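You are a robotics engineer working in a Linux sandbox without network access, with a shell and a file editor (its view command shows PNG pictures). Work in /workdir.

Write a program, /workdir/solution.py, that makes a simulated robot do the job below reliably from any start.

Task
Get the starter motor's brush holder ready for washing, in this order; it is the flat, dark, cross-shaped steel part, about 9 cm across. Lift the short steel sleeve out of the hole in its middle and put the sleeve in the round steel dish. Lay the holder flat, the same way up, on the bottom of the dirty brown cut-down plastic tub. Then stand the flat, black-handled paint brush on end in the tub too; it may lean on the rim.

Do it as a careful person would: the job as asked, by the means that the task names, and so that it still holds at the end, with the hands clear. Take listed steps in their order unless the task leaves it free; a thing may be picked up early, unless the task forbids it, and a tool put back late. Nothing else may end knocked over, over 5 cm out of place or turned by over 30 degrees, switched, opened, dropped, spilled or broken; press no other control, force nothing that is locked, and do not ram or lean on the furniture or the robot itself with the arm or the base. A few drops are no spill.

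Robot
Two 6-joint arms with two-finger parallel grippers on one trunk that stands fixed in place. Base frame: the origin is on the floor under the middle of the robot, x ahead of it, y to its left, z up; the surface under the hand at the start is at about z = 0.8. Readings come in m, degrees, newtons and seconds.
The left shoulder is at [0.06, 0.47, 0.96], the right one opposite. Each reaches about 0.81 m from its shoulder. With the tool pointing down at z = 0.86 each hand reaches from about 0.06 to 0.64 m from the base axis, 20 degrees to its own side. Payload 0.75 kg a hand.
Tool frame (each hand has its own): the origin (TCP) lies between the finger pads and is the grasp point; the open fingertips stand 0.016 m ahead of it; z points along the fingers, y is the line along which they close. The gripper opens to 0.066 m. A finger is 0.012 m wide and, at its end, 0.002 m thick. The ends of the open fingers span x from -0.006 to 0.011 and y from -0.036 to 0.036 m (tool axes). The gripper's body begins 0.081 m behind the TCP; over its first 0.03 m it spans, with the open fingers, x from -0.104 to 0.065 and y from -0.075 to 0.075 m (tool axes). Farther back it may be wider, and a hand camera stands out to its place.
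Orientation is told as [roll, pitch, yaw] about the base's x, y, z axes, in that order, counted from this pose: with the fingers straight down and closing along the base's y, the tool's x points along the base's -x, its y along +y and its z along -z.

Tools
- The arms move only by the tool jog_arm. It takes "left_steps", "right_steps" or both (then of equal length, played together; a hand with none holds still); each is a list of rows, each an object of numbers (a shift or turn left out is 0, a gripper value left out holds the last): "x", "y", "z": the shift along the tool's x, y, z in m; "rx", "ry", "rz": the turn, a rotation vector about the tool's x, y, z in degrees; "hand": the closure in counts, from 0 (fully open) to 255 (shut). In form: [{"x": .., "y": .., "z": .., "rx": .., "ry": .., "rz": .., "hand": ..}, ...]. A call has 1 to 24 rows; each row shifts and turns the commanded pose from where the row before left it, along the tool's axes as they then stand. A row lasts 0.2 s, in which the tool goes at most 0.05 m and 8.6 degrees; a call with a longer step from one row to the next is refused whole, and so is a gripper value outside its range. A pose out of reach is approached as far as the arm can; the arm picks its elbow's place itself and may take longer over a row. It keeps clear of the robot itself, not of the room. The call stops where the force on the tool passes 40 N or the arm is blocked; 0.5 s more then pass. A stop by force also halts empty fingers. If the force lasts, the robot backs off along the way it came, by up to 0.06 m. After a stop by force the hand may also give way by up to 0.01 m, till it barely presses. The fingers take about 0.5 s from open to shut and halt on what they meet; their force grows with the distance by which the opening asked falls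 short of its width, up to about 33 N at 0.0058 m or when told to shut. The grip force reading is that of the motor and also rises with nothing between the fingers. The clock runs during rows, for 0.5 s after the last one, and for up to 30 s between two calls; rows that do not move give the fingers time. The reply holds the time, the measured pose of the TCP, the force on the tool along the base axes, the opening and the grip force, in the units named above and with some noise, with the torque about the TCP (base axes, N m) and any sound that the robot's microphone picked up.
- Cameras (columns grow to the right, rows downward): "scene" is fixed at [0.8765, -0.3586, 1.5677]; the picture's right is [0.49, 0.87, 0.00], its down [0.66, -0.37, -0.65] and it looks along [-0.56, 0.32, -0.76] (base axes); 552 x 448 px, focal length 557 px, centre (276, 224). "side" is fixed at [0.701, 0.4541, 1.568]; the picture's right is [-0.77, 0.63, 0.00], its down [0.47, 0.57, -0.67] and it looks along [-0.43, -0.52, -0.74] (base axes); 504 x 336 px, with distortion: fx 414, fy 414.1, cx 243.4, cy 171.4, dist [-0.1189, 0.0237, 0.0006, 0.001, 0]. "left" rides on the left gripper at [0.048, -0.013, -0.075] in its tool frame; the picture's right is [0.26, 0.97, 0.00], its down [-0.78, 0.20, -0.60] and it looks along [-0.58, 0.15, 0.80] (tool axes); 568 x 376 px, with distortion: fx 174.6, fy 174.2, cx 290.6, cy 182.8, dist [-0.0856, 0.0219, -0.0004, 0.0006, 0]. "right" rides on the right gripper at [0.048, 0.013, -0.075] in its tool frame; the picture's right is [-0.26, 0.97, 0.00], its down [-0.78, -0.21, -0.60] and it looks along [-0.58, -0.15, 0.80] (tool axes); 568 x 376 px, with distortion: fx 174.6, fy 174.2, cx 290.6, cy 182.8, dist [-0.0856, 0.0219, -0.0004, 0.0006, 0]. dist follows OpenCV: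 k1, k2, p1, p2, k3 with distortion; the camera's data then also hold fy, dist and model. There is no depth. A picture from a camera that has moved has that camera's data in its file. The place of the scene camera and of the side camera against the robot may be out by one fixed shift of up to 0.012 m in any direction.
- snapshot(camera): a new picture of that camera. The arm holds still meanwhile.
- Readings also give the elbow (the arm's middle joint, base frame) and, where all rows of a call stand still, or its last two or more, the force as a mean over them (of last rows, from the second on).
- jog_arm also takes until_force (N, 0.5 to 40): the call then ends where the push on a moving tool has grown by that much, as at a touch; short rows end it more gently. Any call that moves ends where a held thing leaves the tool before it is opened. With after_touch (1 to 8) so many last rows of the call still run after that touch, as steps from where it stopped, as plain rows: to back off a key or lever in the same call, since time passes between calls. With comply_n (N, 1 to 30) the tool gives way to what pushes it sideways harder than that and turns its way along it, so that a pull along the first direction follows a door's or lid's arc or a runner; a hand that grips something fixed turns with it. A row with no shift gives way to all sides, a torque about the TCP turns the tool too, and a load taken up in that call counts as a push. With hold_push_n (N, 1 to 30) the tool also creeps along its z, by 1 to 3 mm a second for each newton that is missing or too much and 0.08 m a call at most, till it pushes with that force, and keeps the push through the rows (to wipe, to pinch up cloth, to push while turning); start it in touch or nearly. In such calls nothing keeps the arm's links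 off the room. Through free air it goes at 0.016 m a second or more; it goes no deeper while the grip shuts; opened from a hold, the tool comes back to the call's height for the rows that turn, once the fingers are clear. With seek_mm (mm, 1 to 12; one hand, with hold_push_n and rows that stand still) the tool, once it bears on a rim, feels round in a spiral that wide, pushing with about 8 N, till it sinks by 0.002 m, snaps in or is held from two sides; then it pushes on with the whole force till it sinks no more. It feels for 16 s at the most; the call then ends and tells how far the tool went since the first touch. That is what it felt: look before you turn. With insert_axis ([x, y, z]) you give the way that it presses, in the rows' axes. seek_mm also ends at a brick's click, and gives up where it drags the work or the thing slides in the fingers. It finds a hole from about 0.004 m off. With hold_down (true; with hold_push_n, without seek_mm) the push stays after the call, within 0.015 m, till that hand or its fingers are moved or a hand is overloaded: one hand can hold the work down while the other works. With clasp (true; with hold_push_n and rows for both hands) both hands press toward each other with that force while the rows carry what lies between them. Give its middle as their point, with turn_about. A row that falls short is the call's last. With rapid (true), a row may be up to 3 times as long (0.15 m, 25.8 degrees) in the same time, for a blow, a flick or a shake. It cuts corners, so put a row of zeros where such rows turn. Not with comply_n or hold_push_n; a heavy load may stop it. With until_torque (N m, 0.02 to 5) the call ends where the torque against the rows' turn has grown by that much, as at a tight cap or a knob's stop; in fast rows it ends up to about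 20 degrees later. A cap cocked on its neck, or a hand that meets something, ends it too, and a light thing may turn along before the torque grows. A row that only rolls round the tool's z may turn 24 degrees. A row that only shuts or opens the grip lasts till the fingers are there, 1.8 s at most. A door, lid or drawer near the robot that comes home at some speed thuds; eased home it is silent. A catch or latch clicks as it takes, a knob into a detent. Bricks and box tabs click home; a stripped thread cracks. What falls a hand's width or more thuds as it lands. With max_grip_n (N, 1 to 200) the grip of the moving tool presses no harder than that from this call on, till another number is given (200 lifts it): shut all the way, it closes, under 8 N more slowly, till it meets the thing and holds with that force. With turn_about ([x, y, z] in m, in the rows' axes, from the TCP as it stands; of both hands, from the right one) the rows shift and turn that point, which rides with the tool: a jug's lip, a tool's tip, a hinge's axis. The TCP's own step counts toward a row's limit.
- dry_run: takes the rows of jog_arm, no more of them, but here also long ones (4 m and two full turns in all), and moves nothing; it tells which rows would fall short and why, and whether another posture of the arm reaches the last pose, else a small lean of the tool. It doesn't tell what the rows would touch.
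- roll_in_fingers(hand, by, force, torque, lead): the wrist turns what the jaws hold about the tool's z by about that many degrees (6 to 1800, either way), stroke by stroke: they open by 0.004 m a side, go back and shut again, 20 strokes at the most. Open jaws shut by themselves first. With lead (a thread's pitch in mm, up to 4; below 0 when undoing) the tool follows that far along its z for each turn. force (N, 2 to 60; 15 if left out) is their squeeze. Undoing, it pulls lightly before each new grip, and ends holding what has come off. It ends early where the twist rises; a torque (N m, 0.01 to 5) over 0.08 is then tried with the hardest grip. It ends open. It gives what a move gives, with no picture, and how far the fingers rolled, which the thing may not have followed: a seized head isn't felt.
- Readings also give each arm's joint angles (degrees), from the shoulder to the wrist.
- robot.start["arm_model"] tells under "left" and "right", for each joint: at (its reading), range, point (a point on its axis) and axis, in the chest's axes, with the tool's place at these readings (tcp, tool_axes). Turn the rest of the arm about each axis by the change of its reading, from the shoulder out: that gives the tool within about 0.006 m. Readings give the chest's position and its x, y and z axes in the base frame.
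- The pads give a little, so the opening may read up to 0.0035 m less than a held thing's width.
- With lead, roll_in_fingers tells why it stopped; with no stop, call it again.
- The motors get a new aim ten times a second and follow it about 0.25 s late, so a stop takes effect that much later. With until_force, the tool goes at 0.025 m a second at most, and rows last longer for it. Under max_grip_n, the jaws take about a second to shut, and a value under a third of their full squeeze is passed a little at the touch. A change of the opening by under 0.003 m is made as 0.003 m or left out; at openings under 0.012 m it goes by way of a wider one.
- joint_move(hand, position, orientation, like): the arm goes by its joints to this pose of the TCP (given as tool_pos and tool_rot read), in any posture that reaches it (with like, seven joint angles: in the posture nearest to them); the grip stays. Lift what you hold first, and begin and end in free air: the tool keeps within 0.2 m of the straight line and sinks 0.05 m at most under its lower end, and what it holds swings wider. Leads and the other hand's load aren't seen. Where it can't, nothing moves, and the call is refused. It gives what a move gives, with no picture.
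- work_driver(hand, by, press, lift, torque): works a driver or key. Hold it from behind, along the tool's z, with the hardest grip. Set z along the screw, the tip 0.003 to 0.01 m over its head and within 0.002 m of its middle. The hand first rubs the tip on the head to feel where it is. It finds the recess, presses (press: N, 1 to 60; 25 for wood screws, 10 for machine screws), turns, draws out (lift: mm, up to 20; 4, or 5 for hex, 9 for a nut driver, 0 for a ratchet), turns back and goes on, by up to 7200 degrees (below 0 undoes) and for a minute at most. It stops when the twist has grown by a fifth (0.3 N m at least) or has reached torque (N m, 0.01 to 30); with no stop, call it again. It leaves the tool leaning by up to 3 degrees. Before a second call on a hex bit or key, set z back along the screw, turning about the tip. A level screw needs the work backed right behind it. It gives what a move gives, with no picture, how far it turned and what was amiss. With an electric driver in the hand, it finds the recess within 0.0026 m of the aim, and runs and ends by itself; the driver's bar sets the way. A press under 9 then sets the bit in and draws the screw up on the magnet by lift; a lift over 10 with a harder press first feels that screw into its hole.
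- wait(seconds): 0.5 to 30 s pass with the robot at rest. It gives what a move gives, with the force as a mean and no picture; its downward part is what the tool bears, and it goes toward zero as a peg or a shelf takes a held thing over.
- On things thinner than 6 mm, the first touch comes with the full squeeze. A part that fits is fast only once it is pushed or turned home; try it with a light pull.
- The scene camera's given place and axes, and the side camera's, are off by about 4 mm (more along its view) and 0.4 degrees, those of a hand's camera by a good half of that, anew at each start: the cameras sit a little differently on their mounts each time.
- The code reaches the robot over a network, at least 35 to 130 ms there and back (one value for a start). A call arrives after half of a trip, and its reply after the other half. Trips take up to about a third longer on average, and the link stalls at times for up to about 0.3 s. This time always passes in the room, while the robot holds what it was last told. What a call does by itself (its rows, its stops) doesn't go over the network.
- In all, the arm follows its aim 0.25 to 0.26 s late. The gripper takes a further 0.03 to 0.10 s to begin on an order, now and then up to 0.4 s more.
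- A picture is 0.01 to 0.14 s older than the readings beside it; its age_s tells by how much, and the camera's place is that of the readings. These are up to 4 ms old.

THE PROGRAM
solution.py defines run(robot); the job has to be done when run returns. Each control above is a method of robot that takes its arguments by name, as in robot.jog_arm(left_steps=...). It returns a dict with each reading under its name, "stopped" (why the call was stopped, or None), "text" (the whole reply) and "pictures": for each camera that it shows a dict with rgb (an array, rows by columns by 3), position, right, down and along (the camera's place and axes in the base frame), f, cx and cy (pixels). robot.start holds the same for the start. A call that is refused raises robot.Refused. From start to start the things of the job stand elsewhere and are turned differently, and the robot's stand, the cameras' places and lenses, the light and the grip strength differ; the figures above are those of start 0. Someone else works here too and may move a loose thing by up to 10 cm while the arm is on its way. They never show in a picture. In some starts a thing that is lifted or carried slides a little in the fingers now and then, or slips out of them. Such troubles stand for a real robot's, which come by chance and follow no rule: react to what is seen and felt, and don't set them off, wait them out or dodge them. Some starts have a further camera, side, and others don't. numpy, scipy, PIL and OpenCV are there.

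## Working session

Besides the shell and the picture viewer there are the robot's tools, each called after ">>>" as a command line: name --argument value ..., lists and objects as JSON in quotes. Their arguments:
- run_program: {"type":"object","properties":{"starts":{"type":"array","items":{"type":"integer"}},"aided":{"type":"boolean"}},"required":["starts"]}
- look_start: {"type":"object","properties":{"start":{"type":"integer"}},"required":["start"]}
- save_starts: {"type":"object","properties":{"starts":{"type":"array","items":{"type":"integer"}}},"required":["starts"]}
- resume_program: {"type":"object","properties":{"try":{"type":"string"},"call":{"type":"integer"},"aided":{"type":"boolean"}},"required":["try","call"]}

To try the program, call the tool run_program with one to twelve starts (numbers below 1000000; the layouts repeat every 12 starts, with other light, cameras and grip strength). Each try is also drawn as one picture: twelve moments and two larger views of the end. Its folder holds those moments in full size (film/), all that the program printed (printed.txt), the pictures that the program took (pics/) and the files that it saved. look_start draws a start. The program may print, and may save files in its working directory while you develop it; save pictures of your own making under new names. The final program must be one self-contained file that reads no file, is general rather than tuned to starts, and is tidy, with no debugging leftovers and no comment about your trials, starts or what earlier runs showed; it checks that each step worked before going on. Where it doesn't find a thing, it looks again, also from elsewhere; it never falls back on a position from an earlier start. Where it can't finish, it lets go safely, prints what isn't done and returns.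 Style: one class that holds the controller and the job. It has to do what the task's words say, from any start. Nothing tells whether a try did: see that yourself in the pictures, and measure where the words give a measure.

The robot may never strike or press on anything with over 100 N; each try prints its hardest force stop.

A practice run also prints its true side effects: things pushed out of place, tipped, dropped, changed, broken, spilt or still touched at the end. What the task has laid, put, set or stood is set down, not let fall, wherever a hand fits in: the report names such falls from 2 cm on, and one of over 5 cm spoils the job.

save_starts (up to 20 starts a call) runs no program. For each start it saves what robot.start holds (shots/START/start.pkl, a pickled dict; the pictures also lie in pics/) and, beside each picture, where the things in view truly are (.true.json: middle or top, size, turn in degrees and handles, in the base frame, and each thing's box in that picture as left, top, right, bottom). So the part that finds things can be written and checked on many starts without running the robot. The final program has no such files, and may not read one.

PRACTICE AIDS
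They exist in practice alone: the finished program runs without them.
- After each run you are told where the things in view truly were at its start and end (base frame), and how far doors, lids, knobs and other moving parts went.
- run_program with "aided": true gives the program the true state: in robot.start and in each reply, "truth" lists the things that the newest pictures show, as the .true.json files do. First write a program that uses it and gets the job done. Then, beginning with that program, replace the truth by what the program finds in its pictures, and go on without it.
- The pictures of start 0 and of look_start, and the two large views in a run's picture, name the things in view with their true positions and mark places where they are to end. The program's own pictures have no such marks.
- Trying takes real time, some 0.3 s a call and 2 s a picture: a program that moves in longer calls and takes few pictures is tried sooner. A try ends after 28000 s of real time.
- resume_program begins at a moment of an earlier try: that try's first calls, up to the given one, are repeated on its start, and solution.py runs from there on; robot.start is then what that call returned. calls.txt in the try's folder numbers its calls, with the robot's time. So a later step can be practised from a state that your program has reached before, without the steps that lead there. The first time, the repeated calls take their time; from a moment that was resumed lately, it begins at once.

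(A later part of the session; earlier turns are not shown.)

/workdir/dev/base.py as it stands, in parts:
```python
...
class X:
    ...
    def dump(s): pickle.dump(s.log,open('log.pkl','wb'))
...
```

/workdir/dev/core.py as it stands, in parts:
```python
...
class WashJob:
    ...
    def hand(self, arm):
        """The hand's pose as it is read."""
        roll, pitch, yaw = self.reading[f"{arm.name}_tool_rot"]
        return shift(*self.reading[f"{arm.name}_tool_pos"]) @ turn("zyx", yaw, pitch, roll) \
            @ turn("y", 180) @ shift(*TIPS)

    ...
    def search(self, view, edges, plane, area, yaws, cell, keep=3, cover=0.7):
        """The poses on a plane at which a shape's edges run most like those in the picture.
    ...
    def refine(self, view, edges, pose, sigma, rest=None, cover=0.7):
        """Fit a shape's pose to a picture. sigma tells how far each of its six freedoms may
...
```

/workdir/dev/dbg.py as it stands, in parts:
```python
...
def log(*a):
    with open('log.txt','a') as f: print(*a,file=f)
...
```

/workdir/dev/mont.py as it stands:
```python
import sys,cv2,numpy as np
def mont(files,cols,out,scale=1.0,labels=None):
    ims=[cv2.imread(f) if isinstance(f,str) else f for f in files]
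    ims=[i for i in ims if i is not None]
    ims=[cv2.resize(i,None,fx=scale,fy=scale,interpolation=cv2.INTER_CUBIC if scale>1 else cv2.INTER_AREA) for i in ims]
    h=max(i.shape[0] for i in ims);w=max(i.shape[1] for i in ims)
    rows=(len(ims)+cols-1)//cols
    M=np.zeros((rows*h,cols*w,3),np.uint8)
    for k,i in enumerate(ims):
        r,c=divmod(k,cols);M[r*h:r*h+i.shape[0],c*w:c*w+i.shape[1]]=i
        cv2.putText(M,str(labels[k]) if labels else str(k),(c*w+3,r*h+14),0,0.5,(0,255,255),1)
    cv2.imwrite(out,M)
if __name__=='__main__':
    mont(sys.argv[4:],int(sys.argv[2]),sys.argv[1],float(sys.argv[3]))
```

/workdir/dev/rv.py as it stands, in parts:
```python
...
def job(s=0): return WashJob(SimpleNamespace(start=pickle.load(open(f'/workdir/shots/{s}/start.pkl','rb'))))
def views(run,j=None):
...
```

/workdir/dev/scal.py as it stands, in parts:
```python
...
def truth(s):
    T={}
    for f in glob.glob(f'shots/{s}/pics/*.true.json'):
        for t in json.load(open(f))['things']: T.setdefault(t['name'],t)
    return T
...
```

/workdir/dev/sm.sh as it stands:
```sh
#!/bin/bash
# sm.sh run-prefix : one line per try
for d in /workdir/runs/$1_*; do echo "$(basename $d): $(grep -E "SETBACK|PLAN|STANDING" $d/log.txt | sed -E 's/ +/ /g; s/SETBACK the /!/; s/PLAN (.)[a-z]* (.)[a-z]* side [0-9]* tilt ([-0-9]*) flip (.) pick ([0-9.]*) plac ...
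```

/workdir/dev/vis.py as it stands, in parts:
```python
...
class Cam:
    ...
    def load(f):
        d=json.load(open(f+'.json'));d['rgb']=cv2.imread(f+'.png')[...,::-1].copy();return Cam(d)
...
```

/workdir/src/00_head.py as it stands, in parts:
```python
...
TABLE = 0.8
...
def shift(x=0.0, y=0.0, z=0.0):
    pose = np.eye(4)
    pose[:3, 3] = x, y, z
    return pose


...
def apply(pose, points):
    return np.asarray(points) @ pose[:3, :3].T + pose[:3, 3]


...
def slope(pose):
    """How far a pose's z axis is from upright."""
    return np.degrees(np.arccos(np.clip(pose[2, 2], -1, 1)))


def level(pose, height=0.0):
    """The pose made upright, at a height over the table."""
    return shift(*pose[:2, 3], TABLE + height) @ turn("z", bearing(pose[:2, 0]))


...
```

>>> run_program --starts '[32,33,34,35,36,37,38,39,40,41,42,43]' --aided true

```text
start 32: the program ran to its end; ended at 155 s after 75 calls; force stops 0; side effects: none; picture: runs/014_start32/film.png
truly, at the start (base frame, m): keeper sleeve middle [0.46, 0.0, 0.809], turned -90.0 degrees; dish top [0.525, 0.21, 0.814], turned -122.0 degrees; brush holder middle [0.46, 0.0, 0.806], turned -90.0 degrees; wash tub top [0.584, -0.056, 0.804], turned -9.0 degrees; paint brush middle [0.469, -0.269, 0.806], turned -174.0 degrees; cut-down tub middle [0.584, -0.056, 0.837], turned -9.0 degrees; steel parts dish middle [0.525, 0.21, 0.821], turned -122.0 degrees
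truly, at the end (base frame, m): keeper sleeve middle [0.527, 0.208, 0.823], turned -55.0 degrees; dish top [0.525, 0.21, 0.814], turned -122.0 degrees; brush holder middle [0.586, -0.042, 0.81], turned -56.0 degrees; wash tub top [0.577, -0.053, 0.804], turned -3.0 degrees; paint brush middle [0.55, -0.094, 0.901], turned 58.0 degrees; cut-down tub middle [0.577, -0.053, 0.837], turned -3.0 degrees; steel parts dish middle [0.525, 0.21, 0.821], turned -122.0 degrees
truly, parts that move: centre plate turns from 0 (shut) to 360 (open) degrees: 0 at the start, 0 to 0 on the way, 0 at the end; shift fork turns from 0 (shut) to 22 (open) degrees: -0 at the start, -0 to -0 on the way, -0 at the end; drive pinion slides from 0 (shut) to 15 (open) mm: -0 at the start, -0 to -0 on the way, -0 at the end; tester switch turns from -18 (shut) to 18 (open) degrees: -17.9 at the start, -17.9 to -17.9 on the way, -17.9 at the end; spring coil slides from 0 (shut) to 5 (open) mm: 0 at the start, 0 to 0 on the way, 0 at the end

start 33: the program ran to its end; ended at 152 s after 73 calls; force stops 0; side effects: none; picture: runs/014_start33/film.png
truly, at the start (base frame, m): keeper sleeve middle [0.41, -0.05, 0.809], turned -90.0 degrees; dish top [0.517, 0.22, 0.814], turned -38.0 degrees; brush holder middle [0.41, -0.05, 0.806], turned -90.0 degrees; wash tub top [0.55, -0.03, 0.804], turned -90.0 degrees; paint brush middle [0.432, -0.306, 0.806], turned -42.0 degrees; cut-down tub middle [0.55, -0.03, 0.837], turned -90.0 degrees; steel parts dish middle [0.517, 0.22, 0.821], turned -38.0 degrees
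truly, at the end (base frame, m): keeper sleeve middle [0.516, 0.218, 0.823], turned -60.0 degrees; dish top [0.517, 0.22, 0.814], turned -38.0 degrees; brush holder middle [0.542, -0.006, 0.81], turned -60.0 degrees; wash tub top [0.539, -0.02, 0.804], turned -88.0 degrees; paint brush middle [0.525, -0.069, 0.9], turned 85.0 degrees; cut-down tub middle [0.539, -0.02, 0.837], turned -88.0 degrees; steel parts dish middle [0.517, 0.22, 0.821], turned -38.0 degrees
truly, parts that move: centre plate turns from 0 (shut) to 360 (open) degrees: 0 at the start, 0 to 0 on the way, 0 at the end; shift fork turns from 0 (shut) to 22 (open) degrees: -0 at the start, -0 to -0 on the way, -0 at the end; drive pinion slides from 0 (shut) to 15 (open) mm: -0 at the start, -0 to -0 on the way, -0 at the end; tester switch turns from -18 (shut) to 18 (open) degrees: -17.9 at the start, -17.9 to -17.9 on the way, -17.9 at the end; spring coil slides from 0 (shut) to 5 (open) mm: 0 at the start, 0 to 0 on the way, 0 at the end

start 34: the program ran to its end; ended at 206 s after 101 calls; force stops 1, the hardest at 40 N; side effects: none; picture: runs/014_start34/film.png
truly, at the start (base frame, m): keeper sleeve middle [0.41, -0.05, 0.809], turned -90.0 degrees; dish top [0.448, 0.187, 0.814], turned 129.0 degrees; brush holder middle [0.41, -0.05, 0.806], turned -90.0 degrees; wash tub top [0.518, -0.106, 0.804], turned 1.0 degrees; paint brush middle [0.419, -0.274, 0.806], turned 32.0 degrees; cut-down tub middle [0.518, -0.106, 0.837], turned 1.0 degrees; steel parts dish middle [0.448, 0.187, 0.821], turned 129.0 degrees; scrap of emery cloth middle [0.662, -0.215, 0.806], its own corners [[0.646, -0.172, 0.805], [0.642, -0.257, 0.807], [0.679, -0.258, 0.806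], [0.682, -0.174, 0.807]], 94% lying open
truly, at the end (base frame, m): keeper sleeve middle [0.447, 0.185, 0.823], turned -60.0 degrees; dish top [0.448, 0.187, 0.814], turned 129.0 degrees; brush holder middle [0.505, -0.089, 0.81], turned -63.0 degrees; wash tub top [0.496, -0.099, 0.804], turned 13.0 degrees; paint brush middle [0.474, -0.139, 0.901], turned 78.0 degrees; cut-down tub middle [0.496, -0.099, 0.837], turned 13.0 degrees; steel parts dish middle [0.448, 0.187, 0.821], turned 129.0 degrees
truly, parts that move: centre plate turns from 0 (shut) to 360 (open) degrees: 0 at the start, 0 to 0 on the way, 0 at the end; shift fork turns from 0 (shut) to 22 (open) degrees: -0 at the start, -0 to -0 on the way, -0 at the end; drive pinion slides from 0 (shut) to 15 (open) mm: -0 at the start, -0 to -0 on the way, -0 at the end; spring coil slides from 0 (shut) to 5 (open) mm: 0 at the start, 0 to 0 on the way, 0 at the end
Trying again: the holder has been moved.
Trying again: the right arm was stopped: stopped in row 3 (right hand): the force on the tool passed its limit at 40 N (the readings are from after the stop); the commanded pose is now the measured one.
Trying again: the brush has been moved.
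Trying again: the brush has to be taken in another grasp.

start 35: the program ran to its end; ended at 541 s after 237 calls; force stops 0; side effects: none; picture: runs/014_start35/film.png
truly, at the start (base frame, m): keeper sleeve middle [0.41, 0.0, 0.809], turned -90.0 degrees; dish top [0.345, 0.269, 0.814], turned 178.0 degrees; brush holder middle [0.41, 0.0, 0.806], turned -90.0 degrees; wash tub top [0.55, 0.02, 0.804], turned -90.0 degrees; paint brush middle [0.386, -0.168, 0.806], turned -55.0 degrees; cut-down tub middle [0.55, 0.02, 0.837], turned -90.0 degrees; steel parts dish middle [0.345, 0.269, 0.821], turned 178.0 degrees
truly, at the end (base frame, m): keeper sleeve middle [0.343, 0.268, 0.823], turned -82.0 degrees; dish top [0.345, 0.269, 0.814], turned 178.0 degrees; brush holder middle [0.567, 0.015, 0.81], turned -55.0 degrees; wash tub top [0.553, 0.02, 0.804], turned -89.0 degrees; paint brush middle [0.538, 0.066, 0.88], turned -90.0 degrees; cut-down tub middle [0.553, 0.02, 0.837], turned -89.0 degrees; steel parts dish middle [0.345, 0.269, 0.821], turned 178.0 degrees
truly, parts that move: centre plate turns from 0 (shut) to 360 (open) degrees: 0 at the start, 0 to 0 on the way, 0 at the end; shift fork turns from 0 (shut) to 22 (open) degrees: -0 at the start, -0 to -0 on the way, -0 at the end; drive pinion slides from 0 (shut) to 15 (open) mm: -0 at the start, -0 to -0 on the way, -0 at the end; spring coil slides from 0 (shut) to 5 (open) mm: 0 at the start, 0 to 0 on the way, 0 at the end; spray trigger turns from 0 (shut) to 16 (open) degrees: -0 at the start, -0 to -0 on the way, -0 at the end; tester switch turns from -18 (shut) to 18 (open) degrees: -17.9 at the start, -17.9 to -17.9 on the way, -17.9 at the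 end
Trying again: the holder has been moved.
Trying again: the brush was not seen in its place.
Trying again: the brush was not seen in its place.
Trying again: the brush is not where it was.
Trying again: the brush was not found.
Trying again: the brush is not where it was.
Trying again: the brush was not found.
Trying again: the brush is not where it was.
Trying again: the brush was not found.
Not done: the brush is not in the tub.

start 36: the program ran to its end; ended at 155 s after 73 calls; force stops 0; side effects: none; picture: runs/014_start36/film.png
truly, at the start (base frame, m): keeper sleeve middle [0.41, -0.05, 0.809], turned -90.0 degrees; dish top [0.421, 0.183, 0.814], turned -64.0 degrees; brush holder middle [0.41, -0.05, 0.806], turned -90.0 degrees; wash tub top [0.55, -0.03, 0.804], turned -90.0 degrees; paint brush middle [0.438, -0.294, 0.806], turned -6.0 degrees; cut-down tub middle [0.55, -0.03, 0.837], turned -90.0 degrees; steel parts dish middle [0.421, 0.183, 0.821], turned -64.0 degrees
truly, at the end (base frame, m): keeper sleeve middle [0.422, 0.18, 0.823], turned -80.0 degrees; dish top [0.421, 0.183, 0.814], turned -64.0 degrees; brush holder middle [0.556, -0.03, 0.81], turned -65.0 degrees; wash tub top [0.546, -0.036, 0.804], turned -87.0 degrees; paint brush middle [0.528, -0.083, 0.901], turned 70.0 degrees; cut-down tub middle [0.546, -0.036, 0.837], turned -87.0 degrees; steel parts dish middle [0.421, 0.183, 0.821], turned -64.0 degrees
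truly, parts that move: centre plate turns from 0 (shut) to 360 (open) degrees: 0 at the start, 0 to 0 on the way, 0 at the end; shift fork turns from 0 (shut) to 22 (open) degrees: -0 at the start, -0 to -0 on the way, -0 at the end; drive pinion slides from 0 (shut) to 15 (open) mm: -0 at the start, -0 to -0 on the way, -0 at the end; tester switch turns from -18 (shut) to 18 (open) degrees: -17.9 at the start, -17.9 to -17.9 on the way, -17.9 at the end; spring coil slides from 0 (shut) to 5 (open) mm: 0 at the start, 0 to 0 on the way, 0 at the end; spray trigger turns from 0 (shut) to 16 (open) degrees: -0 at the start, -0 to -0 on the way, -0 at the end

start 37: the program ran to its end; ended at 185 s after 89 calls; force stops 0; side effects: none; picture: runs/014_start37/film.png
truly, at the start (base frame, m): keeper sleeve middle [0.41, -0.1, 0.809], turned -90.0 degrees; dish top [0.46, 0.146, 0.814], turned -27.0 degrees; brush holder middle [0.41, -0.1, 0.806], turned -90.0 degrees; wash tub top [0.532, -0.088, 0.804], turned -91.0 degrees; paint brush middle [0.525, -0.329, 0.806], turned 136.0 degrees; cut-down tub middle [0.532, -0.088, 0.837], turned -91.0 degrees; steel parts dish middle [0.46, 0.146, 0.821], turned -27.0 degrees; scrap of emery cloth middle [0.662, -0.265, 0.806], its own corners [[0.646, -0.222, 0.805], [0.642, -0.307, 0.807], [0.679, -0.308, 0.806], [0.682, -0.224, 0.807]], 94% lying open; carbon brush middle [0.678, -0.358, 0.811], turned -80.0 degrees; carbon brush middle [0.69, -0.322, 0.811], turned 10.0 degrees; solenoid plunger middle [0.721, -0.255, 0.813], turned -80.0 degrees; starter armature middle [0.741, -0.16, 0.834], turned -131.0 degrees
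truly, at the end (base frame, m): keeper sleeve middle [0.459, 0.145, 0.823], turned -80.0 degrees; dish top [0.46, 0.146, 0.814], turned -27.0 degrees; brush holder middle [0.539, -0.077, 0.81], turned -68.0 degrees; wash tub top [0.53, -0.088, 0.804], turned -88.0 degrees; paint brush middle [0.518, -0.138, 0.9], turned 82.0 degrees; cut-down tub middle [0.53, -0.088, 0.837], turned -88.0 degrees; steel parts dish middle [0.46, 0.146, 0.821], turned -27.0 degrees
truly, parts that move: centre plate turns from 0 (shut) to 360 (open) degrees: 0 at the start, 0 to 0 on the way, 0 at the end; shift fork turns from 0 (shut) to 22 (open) degrees: -0 at the start, -0 to -0 on the way, -0 at the end; drive pinion slides from 0 (shut) to 15 (open) mm: -0 at the start, -0 to -0 on the way, -0 at the end; spring coil slides from 0 (shut) to 5 (open) mm: 0 at the start, 0 to 0 on the way, 0 at the end; spray trigger turns from 0 (shut) to 16 (open) degrees: -0 at the start, -0 to -0 on the way, -0 at the end; tester switch turns from -18 (shut) to 18 (open) degrees: -17.9 at the start, -17.9 to -17.9 on the way, -17.9 at the end
Trying again: the holder has been moved.
Trying again: the tub is not where it was.
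Trying again: the brush is not where it was.

start 38: the program ran to its end; ended at 144 s after 72 calls; force stops 0; side effects: none; picture: runs/014_start38/film.png
truly, at the start (base frame, m): keeper sleeve middle [0.36, -0.1, 0.809], turned -90.0 degrees; dish top [0.332, 0.104, 0.814], turned -26.0 degrees; brush holder middle [0.36, -0.1, 0.806], turned -90.0 degrees; wash tub top [0.5, -0.08, 0.804], turned -90.0 degrees; paint brush middle [0.349, -0.359, 0.806], turned 153.0 degrees; cut-down tub middle [0.5, -0.08, 0.837], turned -90.0 degrees; steel parts dish middle [0.332, 0.104, 0.821], turned -26.0 degrees; scrap of emery cloth middle [0.612, -0.265, 0.806], its own corners [[0.596, -0.222, 0.805], [0.592, -0.307, 0.807], [0.629, -0.308, 0.806], [0.632, -0.224, 0.807]], 94% lying open; carbon brush middle [0.628, -0.358, 0.811], turned -80.0 degrees; carbon brush middle [0.64, -0.322, 0.811], turned 10.0 degrees; starter armature middle [0.691, -0.16, 0.834], turned -131.0 degrees; taped carton middle [0.655, -0.037, 0.818], turned -89.0 degrees; solenoid plunger middle [0.672, -0.255, 0.813], turned -80.0 degrees
truly, at the end (base frame, m): keeper sleeve middle [0.335, 0.11, 0.823], turned -31.0 degrees; dish top [0.332, 0.104, 0.814], turned -26.0 degrees; brush holder middle [0.507, -0.079, 0.81], turned -68.0 degrees; wash tub top [0.494, -0.082, 0.804], turned -89.0 degrees; paint brush middle [0.444, -0.074, 0.901], turned -11.0 degrees; cut-down tub middle [0.494, -0.082, 0.837], turned -89.0 degrees; steel parts dish middle [0.332, 0.104, 0.821], turned -26.0 degrees; carbon brush middle [0.628, -0.358, 0.811], turned -80.0 degrees; scrap of emery cloth middle [0.612, -0.265, 0.806], its own corners [[0.596, -0.222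, 0.805], [0.592, -0.307, 0.807], [0.629, -0.308, 0.806], [0.632, -0.224, 0.807]], 94% lying open; carbon brush middle [0.64, -0.322, 0.811], turned 10.0 degrees
truly, parts that move: centre plate turns from 0 (shut) to 360 (open) degrees: 0 at the start, 0 to 0 on the way, 0 at the end; shift fork turns from 0 (shut) to 22 (open) degrees: -0 at the start, -0 to -0 on the way, -0 at the end; drive pinion slides from 0 (shut) to 15 (open) mm: -0 at the start, -0 to -0 on the way, -0 at the end; tester switch turns from -18 (shut) to 18 (open) degrees: -17.9 at the start, -17.9 to -17.9 on the way, -17.9 at the end; spring coil slides from 0 (shut) to 5 (open) mm: 0 at the start, 0 to 0 on the way, 0 at the end; spray trigger turns from 0 (shut) to 16 (open) degrees: -0 at the start, -0 to -0 on the way, -0 at the end

start 39: the program ran to its end; ended at 156 s after 81 calls; force stops 0; side effects: none; picture: runs/014_start39/film.png
truly, at the start (base frame, m): keeper sleeve middle [0.36, -0.05, 0.809], turned -90.0 degrees; dish top [0.436, 0.213, 0.814], turned 16.0 degrees; brush holder middle [0.36, -0.05, 0.806], turned -90.0 degrees; wash tub top [0.5, -0.03, 0.804], turned -90.0 degrees; paint brush middle [0.313, -0.278, 0.806], turned -156.0 degrees; cut-down tub middle [0.5, -0.03, 0.837], turned -90.0 degrees; steel parts dish middle [0.436, 0.213, 0.821], turned 16.0 degrees; scrap of emery cloth middle [0.612, -0.215, 0.806], its own corners [[0.596, -0.172, 0.805], [0.592, -0.257, 0.807], [0.629, -0.258, 0.806], [0.632, -0.174, 0.807]], 94% lying open; carbon brush middle [0.628, -0.308, 0.811], turned -80.0 degrees; carbon brush middle [0.64, -0.272, 0.811], turned 10.0 degrees; starter armature middle [0.691, -0.11, 0.834],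 turned -131.0 degrees; solenoid plunger middle [0.672, -0.205, 0.813], turned -80.0 degrees; shift fork middle [0.717, -0.089, 0.868], turned to -0.0 degrees (shut 0.0, open 22.0); centre plate middle [0.707, -0.091, 0.839], turned to 0.0 degrees (shut 0.0, open 360.0)
truly, at the end (base frame, m): keeper sleeve middle [0.435, 0.212, 0.823], turned -57.0 degrees; dish top [0.436, 0.213, 0.814], turned 16.0 degrees; brush holder middle [0.507, -0.035, 0.81], turned -58.0 degrees; wash tub top [0.499, -0.042, 0.804], turned -90.0 degrees; paint brush middle [0.492, -0.088, 0.902], turned 77.0 degrees; cut-down tub middle [0.499, -0.042, 0.837], turned -90.0 degrees; steel parts dish middle [0.436, 0.213, 0.821], turned 16.0 degrees; carbon brush middle [0.628, -0.308, 0.811], turned -80.0 degrees; scrap of emery cloth middle [0.612, -0.215, 0.806], its own corners [[0.596, -0.172, 0.805], [0.592, -0.257, 0.807], [0.629, -0.258, 0.806], [0.632, -0.174, 0.807]], 94% lying open; carbon brush middle [0.64, -0.272, 0.811], turned 10.0 degrees
truly, parts that move: shift fork turns from 0 (shut) to 22 (open) degrees: -0 at the start, -0 to -0 on the way, -0 at the end; centre plate turns from 0 (shut) to 360 (open) degrees: 0 at the start, 0 to 0 on the way, 0 at the end; drive pinion slides from 0 (shut) to 15 (open) mm: -0 at the start, -0 to -0 on the way, -0 at the end; spring coil slides from 0 (shut) to 5 (open) mm: 0 at the start, 0 to 0 on the way, 0 at the end
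Trying again: the holder has been moved.

start 40: the program ran to its end; ended at 154 s after 73 calls; force stops 0; side effects: none; picture: runs/014_start40/film.png
truly, at the start (base frame, m): keeper sleeve middle [0.41, 0.0, 0.809], turned -90.0 degrees; dish top [0.383, 0.245, 0.814], turned 50.0 degrees; brush holder middle [0.41, 0.0, 0.806], turned -90.0 degrees; wash tub top [0.55, 0.02, 0.804], turned -90.0 degrees; paint brush middle [0.496, -0.145, 0.806], turned -24.0 degrees; cut-down tub middle [0.55, 0.02, 0.837], turned -90.0 degrees; steel parts dish middle [0.383, 0.245, 0.821], turned 50.0 degrees; scrap of emery cloth middle [0.662, -0.165, 0.806], its own corners [[0.646, -0.122, 0.805], [0.642, -0.207, 0.807], [0.679, -0.208, 0.806], [0.682, -0.124, 0.807]], 94% lying open; carbon brush middle [0.678, -0.258, 0.811], turned -80.0 degrees
truly, at the end (base frame, m): keeper sleeve middle [0.384, 0.244, 0.823], turned -57.0 degrees; dish top [0.383, 0.245, 0.814], turned 50.0 degrees; brush holder middle [0.555, 0.009, 0.81], turned -119.0 degrees; wash tub top [0.543, 0.014, 0.804], turned -88.0 degrees; paint brush middle [0.495, 0.0, 0.901], turned 20.0 degrees; cut-down tub middle [0.543, 0.014, 0.837], turned -88.0 degrees; steel parts dish middle [0.383, 0.245, 0.821], turned 50.0 degrees
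truly, parts that move: centre plate turns from 0 (shut) to 360 (open) degrees: 0 at the start, 0 to 0 on the way, 0 at the end; shift fork turns from 0 (shut) to 22 (open) degrees: -0 at the start, -0 to -0 on the way, -0 at the end; drive pinion slides from 0 (shut) to 15 (open) mm: -0 at the start, -0 to -0 on the way, -0 at the end; tester switch turns from -18 (shut) to 18 (open) degrees: -17.9 at the start, -17.9 to -17.9 on the way, -17.9 at the end; spring coil slides from 0 (shut) to 5 (open) mm: 0 at the start, 0 to 0 on the way, 0 at the end

start 41: the program ran to its end; ended at 158 s after 76 calls; force stops 0; side effects: none; picture: runs/014_start41/film.png
truly, at the start (base frame, m): keeper sleeve middle [0.36, -0.1, 0.809], turned -90.0 degrees; dish top [0.352, 0.123, 0.814], turned -78.0 degrees; brush holder middle [0.36, -0.1, 0.806], turned -90.0 degrees; wash tub top [0.5, -0.08, 0.804], turned -90.0 degrees; paint brush middle [0.441, -0.352, 0.806], turned 62.0 degrees; cut-down tub middle [0.5, -0.08, 0.837], turned -90.0 degrees; steel parts dish middle [0.352, 0.123, 0.821], turned -78.0 degrees
truly, at the end (base frame, m): keeper sleeve middle [0.35, 0.122, 0.823], turned -78.0 degrees; dish top [0.352, 0.123, 0.814], turned -78.0 degrees; brush holder middle [0.513, -0.066, 0.81], turned -77.0 degrees; wash tub top [0.504, -0.077, 0.804], turned -92.0 degrees; paint brush middle [0.488, -0.134, 0.898], turned 73.0 degrees; cut-down tub middle [0.504, -0.077, 0.837], turned -92.0 degrees; steel parts dish middle [0.352, 0.123, 0.821], turned -78.0 degrees; tester switch middle [0.618, 0.432, 0.824], turned to -17.9 degrees (shut -18.0, open 18.0); carbon brush middle [0.628, -0.358, 0.811], turned -80.0 degrees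; scrap of emery cloth middle [0.612, -0.265, 0.806], its own corners [[0.596, -0.222, 0.805], [0.592, -0.307, 0.807], [0.629, -0.308, 0.806], [0.632, -0.224, 0.807]], 94% lying open; carbon brush middle [0.64, -0.322, 0.811], turned 10.0 degrees
truly, parts that move: centre plate turns from 0 (shut) to 360 (open) degrees: 0 at the start, 0 to 0 on the way, 0 at the end; shift fork turns from 0 (shut) to 22 (open) degrees: -0 at the start, -0 to -0 on the way, -0 at the end; drive pinion slides from 0 (shut) to 15 (open) mm: -0 at the start, -0 to -0 on the way, -0 at the end; tester switch turns from -18 (shut) to 18 (open) degrees: -17.9 at the start, -17.9 to -17.9 on the way, -17.9 at the end; spring coil slides from 0 (shut) to 5 (open) mm: 0 at the start, 0 to 0 on the way, 0 at the end; spray trigger turns from 0 (shut) to 16 (open) degrees: -0 at the start, -0 to -0 on the way, -0 at the end

start 42: the program ran to its end; ended at 187 s after 91 calls; force stops 0; side effects: none; picture: runs/014_start42/film.png
truly, at the start (base frame, m): keeper sleeve middle [0.36, -0.05, 0.809], turned -90.0 degrees; dish top [0.34, 0.155, 0.814], turned 54.0 degrees; brush holder middle [0.36, -0.05, 0.806], turned -90.0 degrees; wash tub top [0.5, -0.03, 0.804], turned -90.0 degrees; paint brush middle [0.36, -0.272, 0.806], turned 32.0 degrees; cut-down tub middle [0.5, -0.03, 0.837], turned -90.0 degrees; steel parts dish middle [0.34, 0.155, 0.821], turned 54.0 degrees; scrap of emery cloth middle [0.612, -0.215, 0.806], its own corners [[0.596, -0.172, 0.805], [0.592, -0.257, 0.807], [0.629, -0.258, 0.806], [0.632, -0.174, 0.807]], 94% lying open; taped carton middle [0.655, 0.013, 0.818], turned -89.0 degrees
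truly, at the end (base frame, m): keeper sleeve middle [0.34, 0.155, 0.823], turned -82.0 degrees; dish top [0.34, 0.155, 0.814], turned 54.0 degrees; brush holder middle [0.504, -0.035, 0.81], turned -57.0 degrees; paint brush middle [0.485, -0.09, 0.902], turned 78.0 degrees; cut-down tub middle [0.496, -0.044, 0.837], turned -88.0 degrees; steel parts dish middle [0.34, 0.155, 0.821], turned 54.0 degrees; tester switch middle [0.618, 0.482, 0.824], turned to -17.9 degrees (shut -18.0, open 18.0); carbon brush middle [0.628, -0.308, 0.811], turned -80.0 degrees; scrap of emery cloth middle [0.612, -0.215, 0.806], its own corners [[0.596, -0.172, 0.805], [0.592, -0.257, 0.807], [0.629, -0.258, 0.806], [0.632, -0.174, 0.807]], 94% lying open; carbon brush middle [0.64, -0.272, 0.811], turned 10.0 degrees
truly, parts that move: centre plate turns from 0 (shut) to 360 (open) degrees: 0 at the start, 0 to 0 on the way, 0 at the end; shift fork turns from 0 (shut) to 22 (open) degrees: -0 at the start, -0 to -0 on the way, -0 at the end; drive pinion slides from 0 (shut) to 15 (open) mm: -0 at the start, -0 to -0 on the way, -0 at the end; tester switch turns from -18 (shut) to 18 (open) degrees: -17.9 at the start, -17.9 to -17.9 on the way, -17.9 at the end; spring coil slides from 0 (shut) to 5 (open) mm: 0 at the start, 0 to 0 on the way, 0 at the end
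Trying again: the brush has to be taken in another grasp.

start 43: the program ran to its end; ended at 140 s after 71 calls; force stops 0; side effects: none; picture: runs/014_start43/film.png
truly, at the start (base frame, m): keeper sleeve middle [0.36, -0.1, 0.809], turned -90.0 degrees; dish top [0.393, 0.114, 0.814], turned 24.0 degrees; brush holder middle [0.36, -0.1, 0.806], turned -90.0 degrees; wash tub top [0.5, -0.08, 0.804], turned -90.0 degrees; paint brush middle [0.372, -0.276, 0.806], turned -81.0 degrees; cut-down tub middle [0.5, -0.08, 0.837], turned -90.0 degrees; steel parts dish middle [0.393, 0.114, 0.821], turned 24.0 degrees; scrap of emery cloth middle [0.612, -0.265, 0.806], its own corners [[0.596, -0.222, 0.805], [0.592, -0.307, 0.807], [0.629, -0.308, 0.806], [0.632, -0.224, 0.807]], 94% lying open; carbon brush middle [0.64, -0.322, 0.811], turned 10.0 degrees; starter armature middle [0.691, -0.16, 0.834], turned -131.0 degrees; carbon brush middle [0.628, -0.358, 0.811], turned -80.0 degrees; solenoid plunger middle [0.672, -0.255, 0.813], turned -80.0 degrees; shift fork middle [0.717, -0.138, 0.868], turned to -0.0 degrees (shut 0.0, open 22.0); centre plate middle [0.707, -0.141, 0.839], turned to 0.0 degrees (shut 0.0, open 360.0); taped carton middle [0.655, -0.037, 0.818], turned -89.0 degrees; rubber ring middle [0.722, -0.233, 0.806], turned -90.0 degrees
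truly, at the end (base frame, m): keeper sleeve middle [0.393, 0.115, 0.823], turned -28.0 degrees; dish top [0.393, 0.114, 0.814], turned 24.0 degrees; brush holder middle [0.504, -0.072, 0.81], turned -70.0 degrees; wash tub top [0.498, -0.081, 0.804], turned -87.0 degrees; paint brush middle [0.478, -0.125, 0.901], turned 73.0 degrees; cut-down tub middle [0.498, -0.081, 0.837], turned -87.0 degrees; steel parts dish middle [0.393, 0.114, 0.821], turned 24.0 degrees; carbon brush middle [0.628, -0.358, 0.811], turned -80.0 degrees; scrap of emery cloth middle [0.612, -0.265, 0.806], its own corners [[0.596, -0.222, 0.805], [0.592, -0.307, 0.807], [0.629, -0.308, 0.806], [0.632, -0.224, 0.807]], 94% lying open; carbon brush middle [0.64, -0.322, 0.811], turned 10.0 degrees
truly, parts that move: shift fork turns from 0 (shut) to 22 (open) degrees: -0 at the start, -0 to -0 on the way, -0 at the end; centre plate turns from 0 (shut) to 360 (open) degrees: 0 at the start, 0 to 0 on the way, 0 at the end; drive pinion slides from 0 (shut) to 15 (open) mm: -0 at the start, -0 to -0 on the way, -0 at the end; tester switch turns from -18 (shut) to 18 (open) degrees: -17.9 at the start, -17.9 to -17.9 on the way, -17.9 at the end; spring coil slides from 0 (shut) to 5 (open) mm: 0 at the start, 0 to 0 on the way, 0 at the end; spray trigger turns from 0 (shut) to 16 (open) degrees: -0 at the start, -0 to -0 on the way, -0 at the end
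```

```bash
cd /workdir && dev/sm.sh 014 330 | grep -E "start3[457]"; sed -n '/PLAN brush/,$p' runs/014_start35/log.txt | grep -E "TRUE (brush|tub|holder)|NOTE|STANDING|grip|PLAN|find brush r0" | head -52 | sed -E 's/ +/ /g; s/ at .*F/ F/; s/ next.*//; s/ z \[.*//' | cut -c1-110
```

```text
014_start34: sl28f0(0.11,0.01);hr26f1(0.01,0.04);!holder has been moved;hr30f1(0.10,0.02);!right arm was stopped: stopped in row 3 (right hand): the force on the tool passed its limit at 40 N (the readings are from after the stop); the commanded pose is now the measured one;br17f1(1.23,0.52);!brush has been moved;br17f0(0.05,inf);!brush has 
014_start35: sl20f0(0.02,0.01);hl30f1(0.03,2.88);!holder has been moved;hl30f1(0.29,2.88);br35f1(0.01,3.54);lean 41.7;False;lean 41.9;!brush was not seen in its place;bl35f1(7.27,0.69);lean 42.2;2xFalse;!brush was not seen in its place;2xFalse;bl35f1(0.37,0.84);!brush is not where it was;2xFalse;!brush was not found;2xFalse;bl26f1(0.03,1.30)
014_start37: sl36f0(0.16,0.21);hr30f1(0.01,0.09);!holder has been moved;hr30f1(0.01,0.09);br17f1(0.20,0.68);!tub is not where it was;br35f1(0.02,0.37);!brush is not where it was;lean 15.9;
PLAN brush right side 0 tilt 35 flip 1 pick 0.01 place 3.54
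 find brush r0.03 0.66/0.99 [ 405.3 -172.2 794.3] yaw -57.8 slope 3.0
 find brush r0.03 0.69/0.81 [ 399.6 -171.8 793.9] yaw -58.1 slope 4.3
 find brush r0.03 0.75/0.85 [ 399.8 -172.2 793.6] yaw -58.1 slope 10.5
 TRUE brush [0.393, -0.164, 0.806] yaw -55.0 tilt 0
 60 grip 0.000 r t122 F [1.4, -0.2, 0.2] w 0.0134 
 TRUE brush [0.387, -0.164, 0.819] yaw -56.0 tilt 1
 TRUE brush [0.387, -0.163, 0.852] yaw -56.0 tilt 1
 TRUE brush [0.508, -0.077, 0.998] yaw -174.0 tilt 87
 NOTE foot r 126.6 z 93.0 az -126 lean -14.0 | centre err [-9.4 0.5 -5.5] lean err -11.0
 TRUE brush [0.551, 0.018, 1.005] yaw 15.0 tilt 95
 TRUE brush [0.55, 0.015, 0.937] yaw 4.0 tilt 92
 NOTE foot r 25.0 z 34.3 az -146 lean -7.9 | centre err [-9.2 -1.4 -1.1] lean err -9.9
 TRUE brush [0.521, 0.007, 0.924] yaw 24.0 tilt 98
 NOTE foot r 43.9 z 20.2 az -160 lean -2.3 | centre err [-8.7 -0.3 -1.4] lean err -10.3
 TRUE brush [0.522, 0.009, 0.912] yaw 27.0 tilt 98
 NOTE foot r 40.9 z 8.0 az -163 lean -1.5 | centre err [-8.6 -0.3 -1.6] lean err -9.5
 TRUE holder [0.563, 0.011, 0.81] yaw -51.0 tilt 0
 TRUE brush [0.508, 0.001, 0.908] yaw 20.0 tilt 114
 TRUE tub [0.553, 0.02, 0.837] yaw -90.0 tilt 0
 NOTE foot r 26.9 z 8.9 az -172 lean 15.2 | centre err [-5.5 5.5 -0. ] lean err -8.8
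 TRUE brush [0.507, 0.002, 0.906] yaw 22.0 tilt 115
 NOTE foot r 27.4 z 7.6 az -176 lean 15.8 | centre err [-6.1 5.6 0.4] lean err -9.2
 TRUE holder [0.565, 0.012, 0.81] yaw -54.0 tilt 0
 TRUE brush [0.501, 0.006, 0.886] yaw 9.0 tilt 133
 73 grip 0.040 r t150 F [2.6, 6.1, -1.7] w 0.0403 
 STANDING lean 41.7 centre [-46.4 -15.4 83.6] 1.6s
 STANDING False 1.6s
 STANDING lean 41.9 centre [-50.2 -13.8 79.7] 1.6s
PLAN brush left side 0 tilt 35 flip 1 pick 7.27 place 0.69
 find brush r0.03 0.49/0.86 [488.4 -3. 884.3] yaw 5.9 slope 56.9
 find brush r0.14 0.41/0.78 [487.5 -4.9 882.8] yaw 1.8 slope 58.6
 find brush r0.03 0.59/0.78 [492.9 2.1 882.5] yaw 7.8 slope 55.9
 find brush r0.03 0.62/0.80 [493.2 3.8 881.4] yaw 9.0 slope 53.9
 TRUE brush [0.501, 0.004, 0.886] yaw 10.0 tilt 133
 89 grip 0.000 l t187 F [-0.8, 2.2, -0.2] w 0.015 
 TRUE holder [0.567, 0.017, 0.81] yaw -58.0 tilt 0
 TRUE brush [0.515, 0.018, 0.895] yaw 7.0 tilt 127
 TRUE brush [0.516, 0.014, 0.975] yaw 2.0 tilt 124
 TRUE brush [0.448, 0.069, 0.995] yaw 111.0 tilt 95
 NOTE foot r 133.0 z 99.5 az 148 lean -12.0 | centre err [-0.4 2.7 4.9] lean err -17.0
 TRUE brush [0.549, 0.024, 0.995] yaw 146.0 tilt 91
 TRUE brush [0.546, 0.021, 0.929] yaw 99.0 tilt 90
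 NOTE foot r 23.8 z 31.6 az 120 lean -8.4 | centre err [-1.9 5.4 4. ] lean err -8.4
 TRUE brush [0.538, 0.05, 0.917] yaw -83.0 tilt 84
 NOTE foot r 43.2 z 21.3 az 112 lean -2.0 | centre err [-0.1 6.7 6.8] lean err 4.0
 TRUE brush [0.539, 0.048, 0.915] yaw -82.0 tilt 84
 NOTE foot r 37.3 z 18.4 az 109 lean -0.6 | centre err [1.3 5.9 5.9] lean err 5.4
 TRUE brush [0.529, 0.057, 0.906] yaw -76.0 tilt 68
 NOTE foot r 22.7 z 14.2 az 108 lean 15.7 | centre err [6.9 9.3 7. ] lean err 37.7
 TRUE brush [0.53, 0.055, 0.904] yaw -77.0 tilt 66
 NOTE foot r 22.2 z 11.2 az 105 lean 16.4 | centre err [ 6.4 12.1 5.7] lean err 40.4
```

```bash
cd /workdir && cat > dev/t_pitch.py <<'E'
import sys,re,glob;sys.path.insert(0,'/workdir/dev')
from rv import *
j=job();R=[]
for f in sorted(glob.glob('/workdir/runs/01[3-9]_*/log.txt'))+['/workdir/runs/012_start14/log.txt','/workdir/runs/012_start16/log.txt']:
    run=f.split('/')[-2];V=views(run,j)
    k=next((i for i,v in enumerate(V) if v.load and v.load[0]=='brush'),None)
    if k is None or not V[k+1].load or V[k-1].load: continue
    fits=[V[k-2].places['brush'],V[k-1].places['brush'],V[k].places['brush']]
    if slope(fits[2])>20: continue
    pit=lambda p:np.degrees(np.arcsin(p[2,0]))
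    out=[]
    for v,tub in ((V[k],V[k+1].places['tub']),(V[k+1],V[k+2].places['tub'] if not V[k+2].load else None)):
        B=v.hand@v.load[2];t=v.truth['brush']['tilt']
        out+=[slope(B)-t,slope(np.linalg.inv(tub)@B)-t if tub is not None else np.nan]
    R.append((run,V[k-3:k],V[k],V[k+1],[pit(p) for p in fits],out))
    print(run,V[k].load[1][0],'pitch',np.round([pit(p) for p in fits],1),'lean err read/tub',np.round(out,1))
pickle.dump(R,open('/tmp/pitch.pkl','wb'))
P=np.array([r[4] for r in R]);O=np.array([r[5] for r in R])
for c,n in enumerate(('look1 read','look1 tub','look2 read','look2 tub')):
  for sg in (1,):
    print(n,[f"{np.nanmean(O[:,c]+sg*(P[:,2]-q)):.1f}+-{np.nanstd(O[:,c]+sg*(P[:,2]-q)):.1f}" for q in (0,P[:,0],P[:,1],P[:,2],P.mean(1),P[:,:2].mean(1))],[f"{np.nanmean(O[:,c]-sg*(P[:,2]-q)):.1f}+-{np.nanstd(O[:,c]-sg*(P[:,2]-q)):.1f}" for q in (0,P[:,0],P[:,1],P[:,2],P.mean(1),P[:,:2].mean(1))])
E
python dev/t_pitch.py
```

```text
013_start21 r pitch [-4.9 -6.5 -5. ] lean err read/tub [4.4 0.5 3.9 2.4]
013_start22 r pitch [2.3 2.3 2.3] lean err read/tub [-4.4  0.2 -4.6 -0.1]
013_start23 r pitch [1.3 1.5 5. ] lean err read/tub [-10.3  -9.1 -10.7 -10.5]
013_start24 r pitch [-2.7 -1.6  0.3] lean err read/tub [-0.9 -2.8 -1.2 -0.7]
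013_start27 r pitch [-5.2 -4.7 -1. ] lean err read/tub [0.7 0.6 1.1 3.7]
013_start31 r pitch [3.4 5.9 4.5] lean err read/tub [-2.8 -6.  -3.2 -5.2]
014_start32 r pitch [-7.4 -6.  -1.2] lean err read/tub [ 3.9  3.3 -0.7 -1.2]
014_start33 r pitch [-4.7  2.   3.3] lean err read/tub [ -7.  -10.6  -6.3  -8.5]
014_start34 r pitch [-1.4 -2.3 -1.8] lean err read/tub [ 5.1  0.4  3.9 -0.8]
014_start35 r pitch [ 1.2  4.2 10.2] lean err read/tub [-11.4 -11.  -10.4  -9.9]
014_start36 r pitch [-0.2 -1.  -1.4] lean err read/tub [2.6 0.6 2.8 1.7]
014_start37 r pitch [0.2 1.7 2.4] lean err read/tub [ 2.  -1.6  2.3 -0.7]
014_start38 r pitch [-4.5 -2.1 -1.2] lean err read/tub [3.4 1.5 3.3 3.3]
014_start39 r pitch [-5.  -4.4  0.4] lean err read/tub [-0.4  0.2 -0.3  3.8]
014_start40 r pitch [ 0.6 -1.6 -0.8] lean err read/tub [2.7 0.9 3.1 1.5]
014_start41 r pitch [-2.2 -1.4  1.7] lean err read/tub [-1.8 -4.1 -2.  -2.7]
014_start42 r pitch [-1.4 -0.5  0.9] lean err read/tub [-0.1 -1.1  1.1  3.7]
014_start43 r pitch [ 0.  -5.2 -4.1] lean err read/tub [4.6 1.4 3.9 2.4]
012_start14 r pitch [-3.5 -2.  -0.9] lean err read/tub [2.9 1.9 3.  nan]
012_start16 r pitch [-0.5 -0.9 -0.3] lean err read/tub [-3.4 -4.8 -2.6 -3.5]
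look1 read ['0.2+-2.4', '1.9+-4.0', '1.3+-4.5', '-0.5+-4.7', '0.9+-4.1', '1.6+-4.1'] ['-1.2+-7.8', '-2.9+-7.0', '-2.3+-5.6', '-0.5+-4.7', '-1.9+-5.7', '-2.6+-6.2']
look1 tub ['-1.3+-2.5', '0.4+-3.7', '-0.2+-4.2', '-2.0+-4.2', '-0.6+-3.8', '0.1+-3.8'] ['-2.6+-7.1', '-4.4+-6.4', '-3.8+-4.9', '-2.0+-4.2', '-3.4+-5.0', '-4.1+-5.6']
look2 read ['-0.0+-2.3', '1.7+-3.6', '1.1+-4.0', '-0.7+-4.4', '0.7+-3.7', '1.4+-3.6'] ['-1.4+-7.4', '-3.1+-6.8', '-2.5+-5.4', '-0.7+-4.4', '-2.1+-5.4', '-2.8+-6.0']
look2 tub ['-0.4+-2.8', '1.3+-4.1', '0.7+-4.5', '-1.1+-4.4', '0.3+-4.1', '1.0+-4.1'] ['-1.9+-7.4', '-3.5+-6.7', '-3.0+-5.2', '-1.1+-4.4', '-2.5+-5.3', '-3.2+-5.8']
```

```bash
cd /workdir && cat > /tmp/a.py <<'E'
import sys;sys.path.insert(0,'/workdir/dev')
from rv import *
j=job();R=pickle.load(open('/tmp/pitch.pkl','rb'));e=j.shapes['brush'];g=(-.04,0,.006);D=[]
for run,V,a,b,pit,out in R:
    o=[];row=[]
    for v in V:
        guess=level(v.places['brush'],v.places['brush'][2,3]-TABLE)
        F=[(s,st) for h in(-.006,0,.006) for s,st in j.search(v,e,guess@shift(z=h),(-.03,.03,-.03,.03),range(-12,13,3),.0012,1)]
        res=[]
        for sig in ([.02,.02,.008,3,3,10],[.02,.02,.008,.3,.3,10]):
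            q,p=max(((s+sh,p) for s,st in F for p,sh in [j.refine(v,e,st,sig)]),key=lambda x:x[0]);res.append((q,p))
        d=(apply(res[1][1],g)-apply(res[0][1],g))@res[1][1][:3,:3]*1e3;row.append([*d,res[0][0],res[1][0],apply(res[0][1],g)[2]*1e3,apply(res[1][1],g)[2]*1e3])
    D.append(row)
D=np.array(D);np.set_printoptions(precision=2)
print(D.mean(0));print(D.std(0));print(D[:,2,:3].round(1).T);print('z change between looks',np.diff(D[:,:,5:],axis=1).std(0))
E
python /tmp/a.py
```

```text
[[  0.22   0.13  -2.69   1.63   1.62 799.31 796.62]
 [ -0.1   -0.02  -0.32   1.61   1.6  799.33 799.01]
 [ -0.    -0.06   0.33   1.54   1.53 800.91 801.23]]
[[0.35 0.36 3.68 0.06 0.05 6.62 7.19]
 [0.27 0.19 2.72 0.09 0.08 7.05 5.71]
 [0.72 0.36 2.86 0.08 0.07 6.56 6.34]]
[[ 1.6 -1.3 -0.5  0.6 -0.3 -0.7  0.1  2.   0.2  0.1 -0.4  0.3 -0.1 -0.3 -0.2  0.1 -0.4 -0.4 -0.3 -0.1]
 [ 0.1 -0.8  0.2  0.2 -1.2  0.1 -0.   0.4 -0.1  0.5 -0.   0.  -0.2 -0.3  0.   0.1 -0.1 -0.2 -0.1  0.1]
 [-3.8  3.4 -2.  -1.3  8.8  3.7 -0.7 -4.4 -2.  -1.  -0.4  0.3  0.5  1.3 -0.3  1.   0.3  3.8 -0.3 -0.6]]
z change between looks [[3.09 2.53]
 [4.88 1.62]]
```

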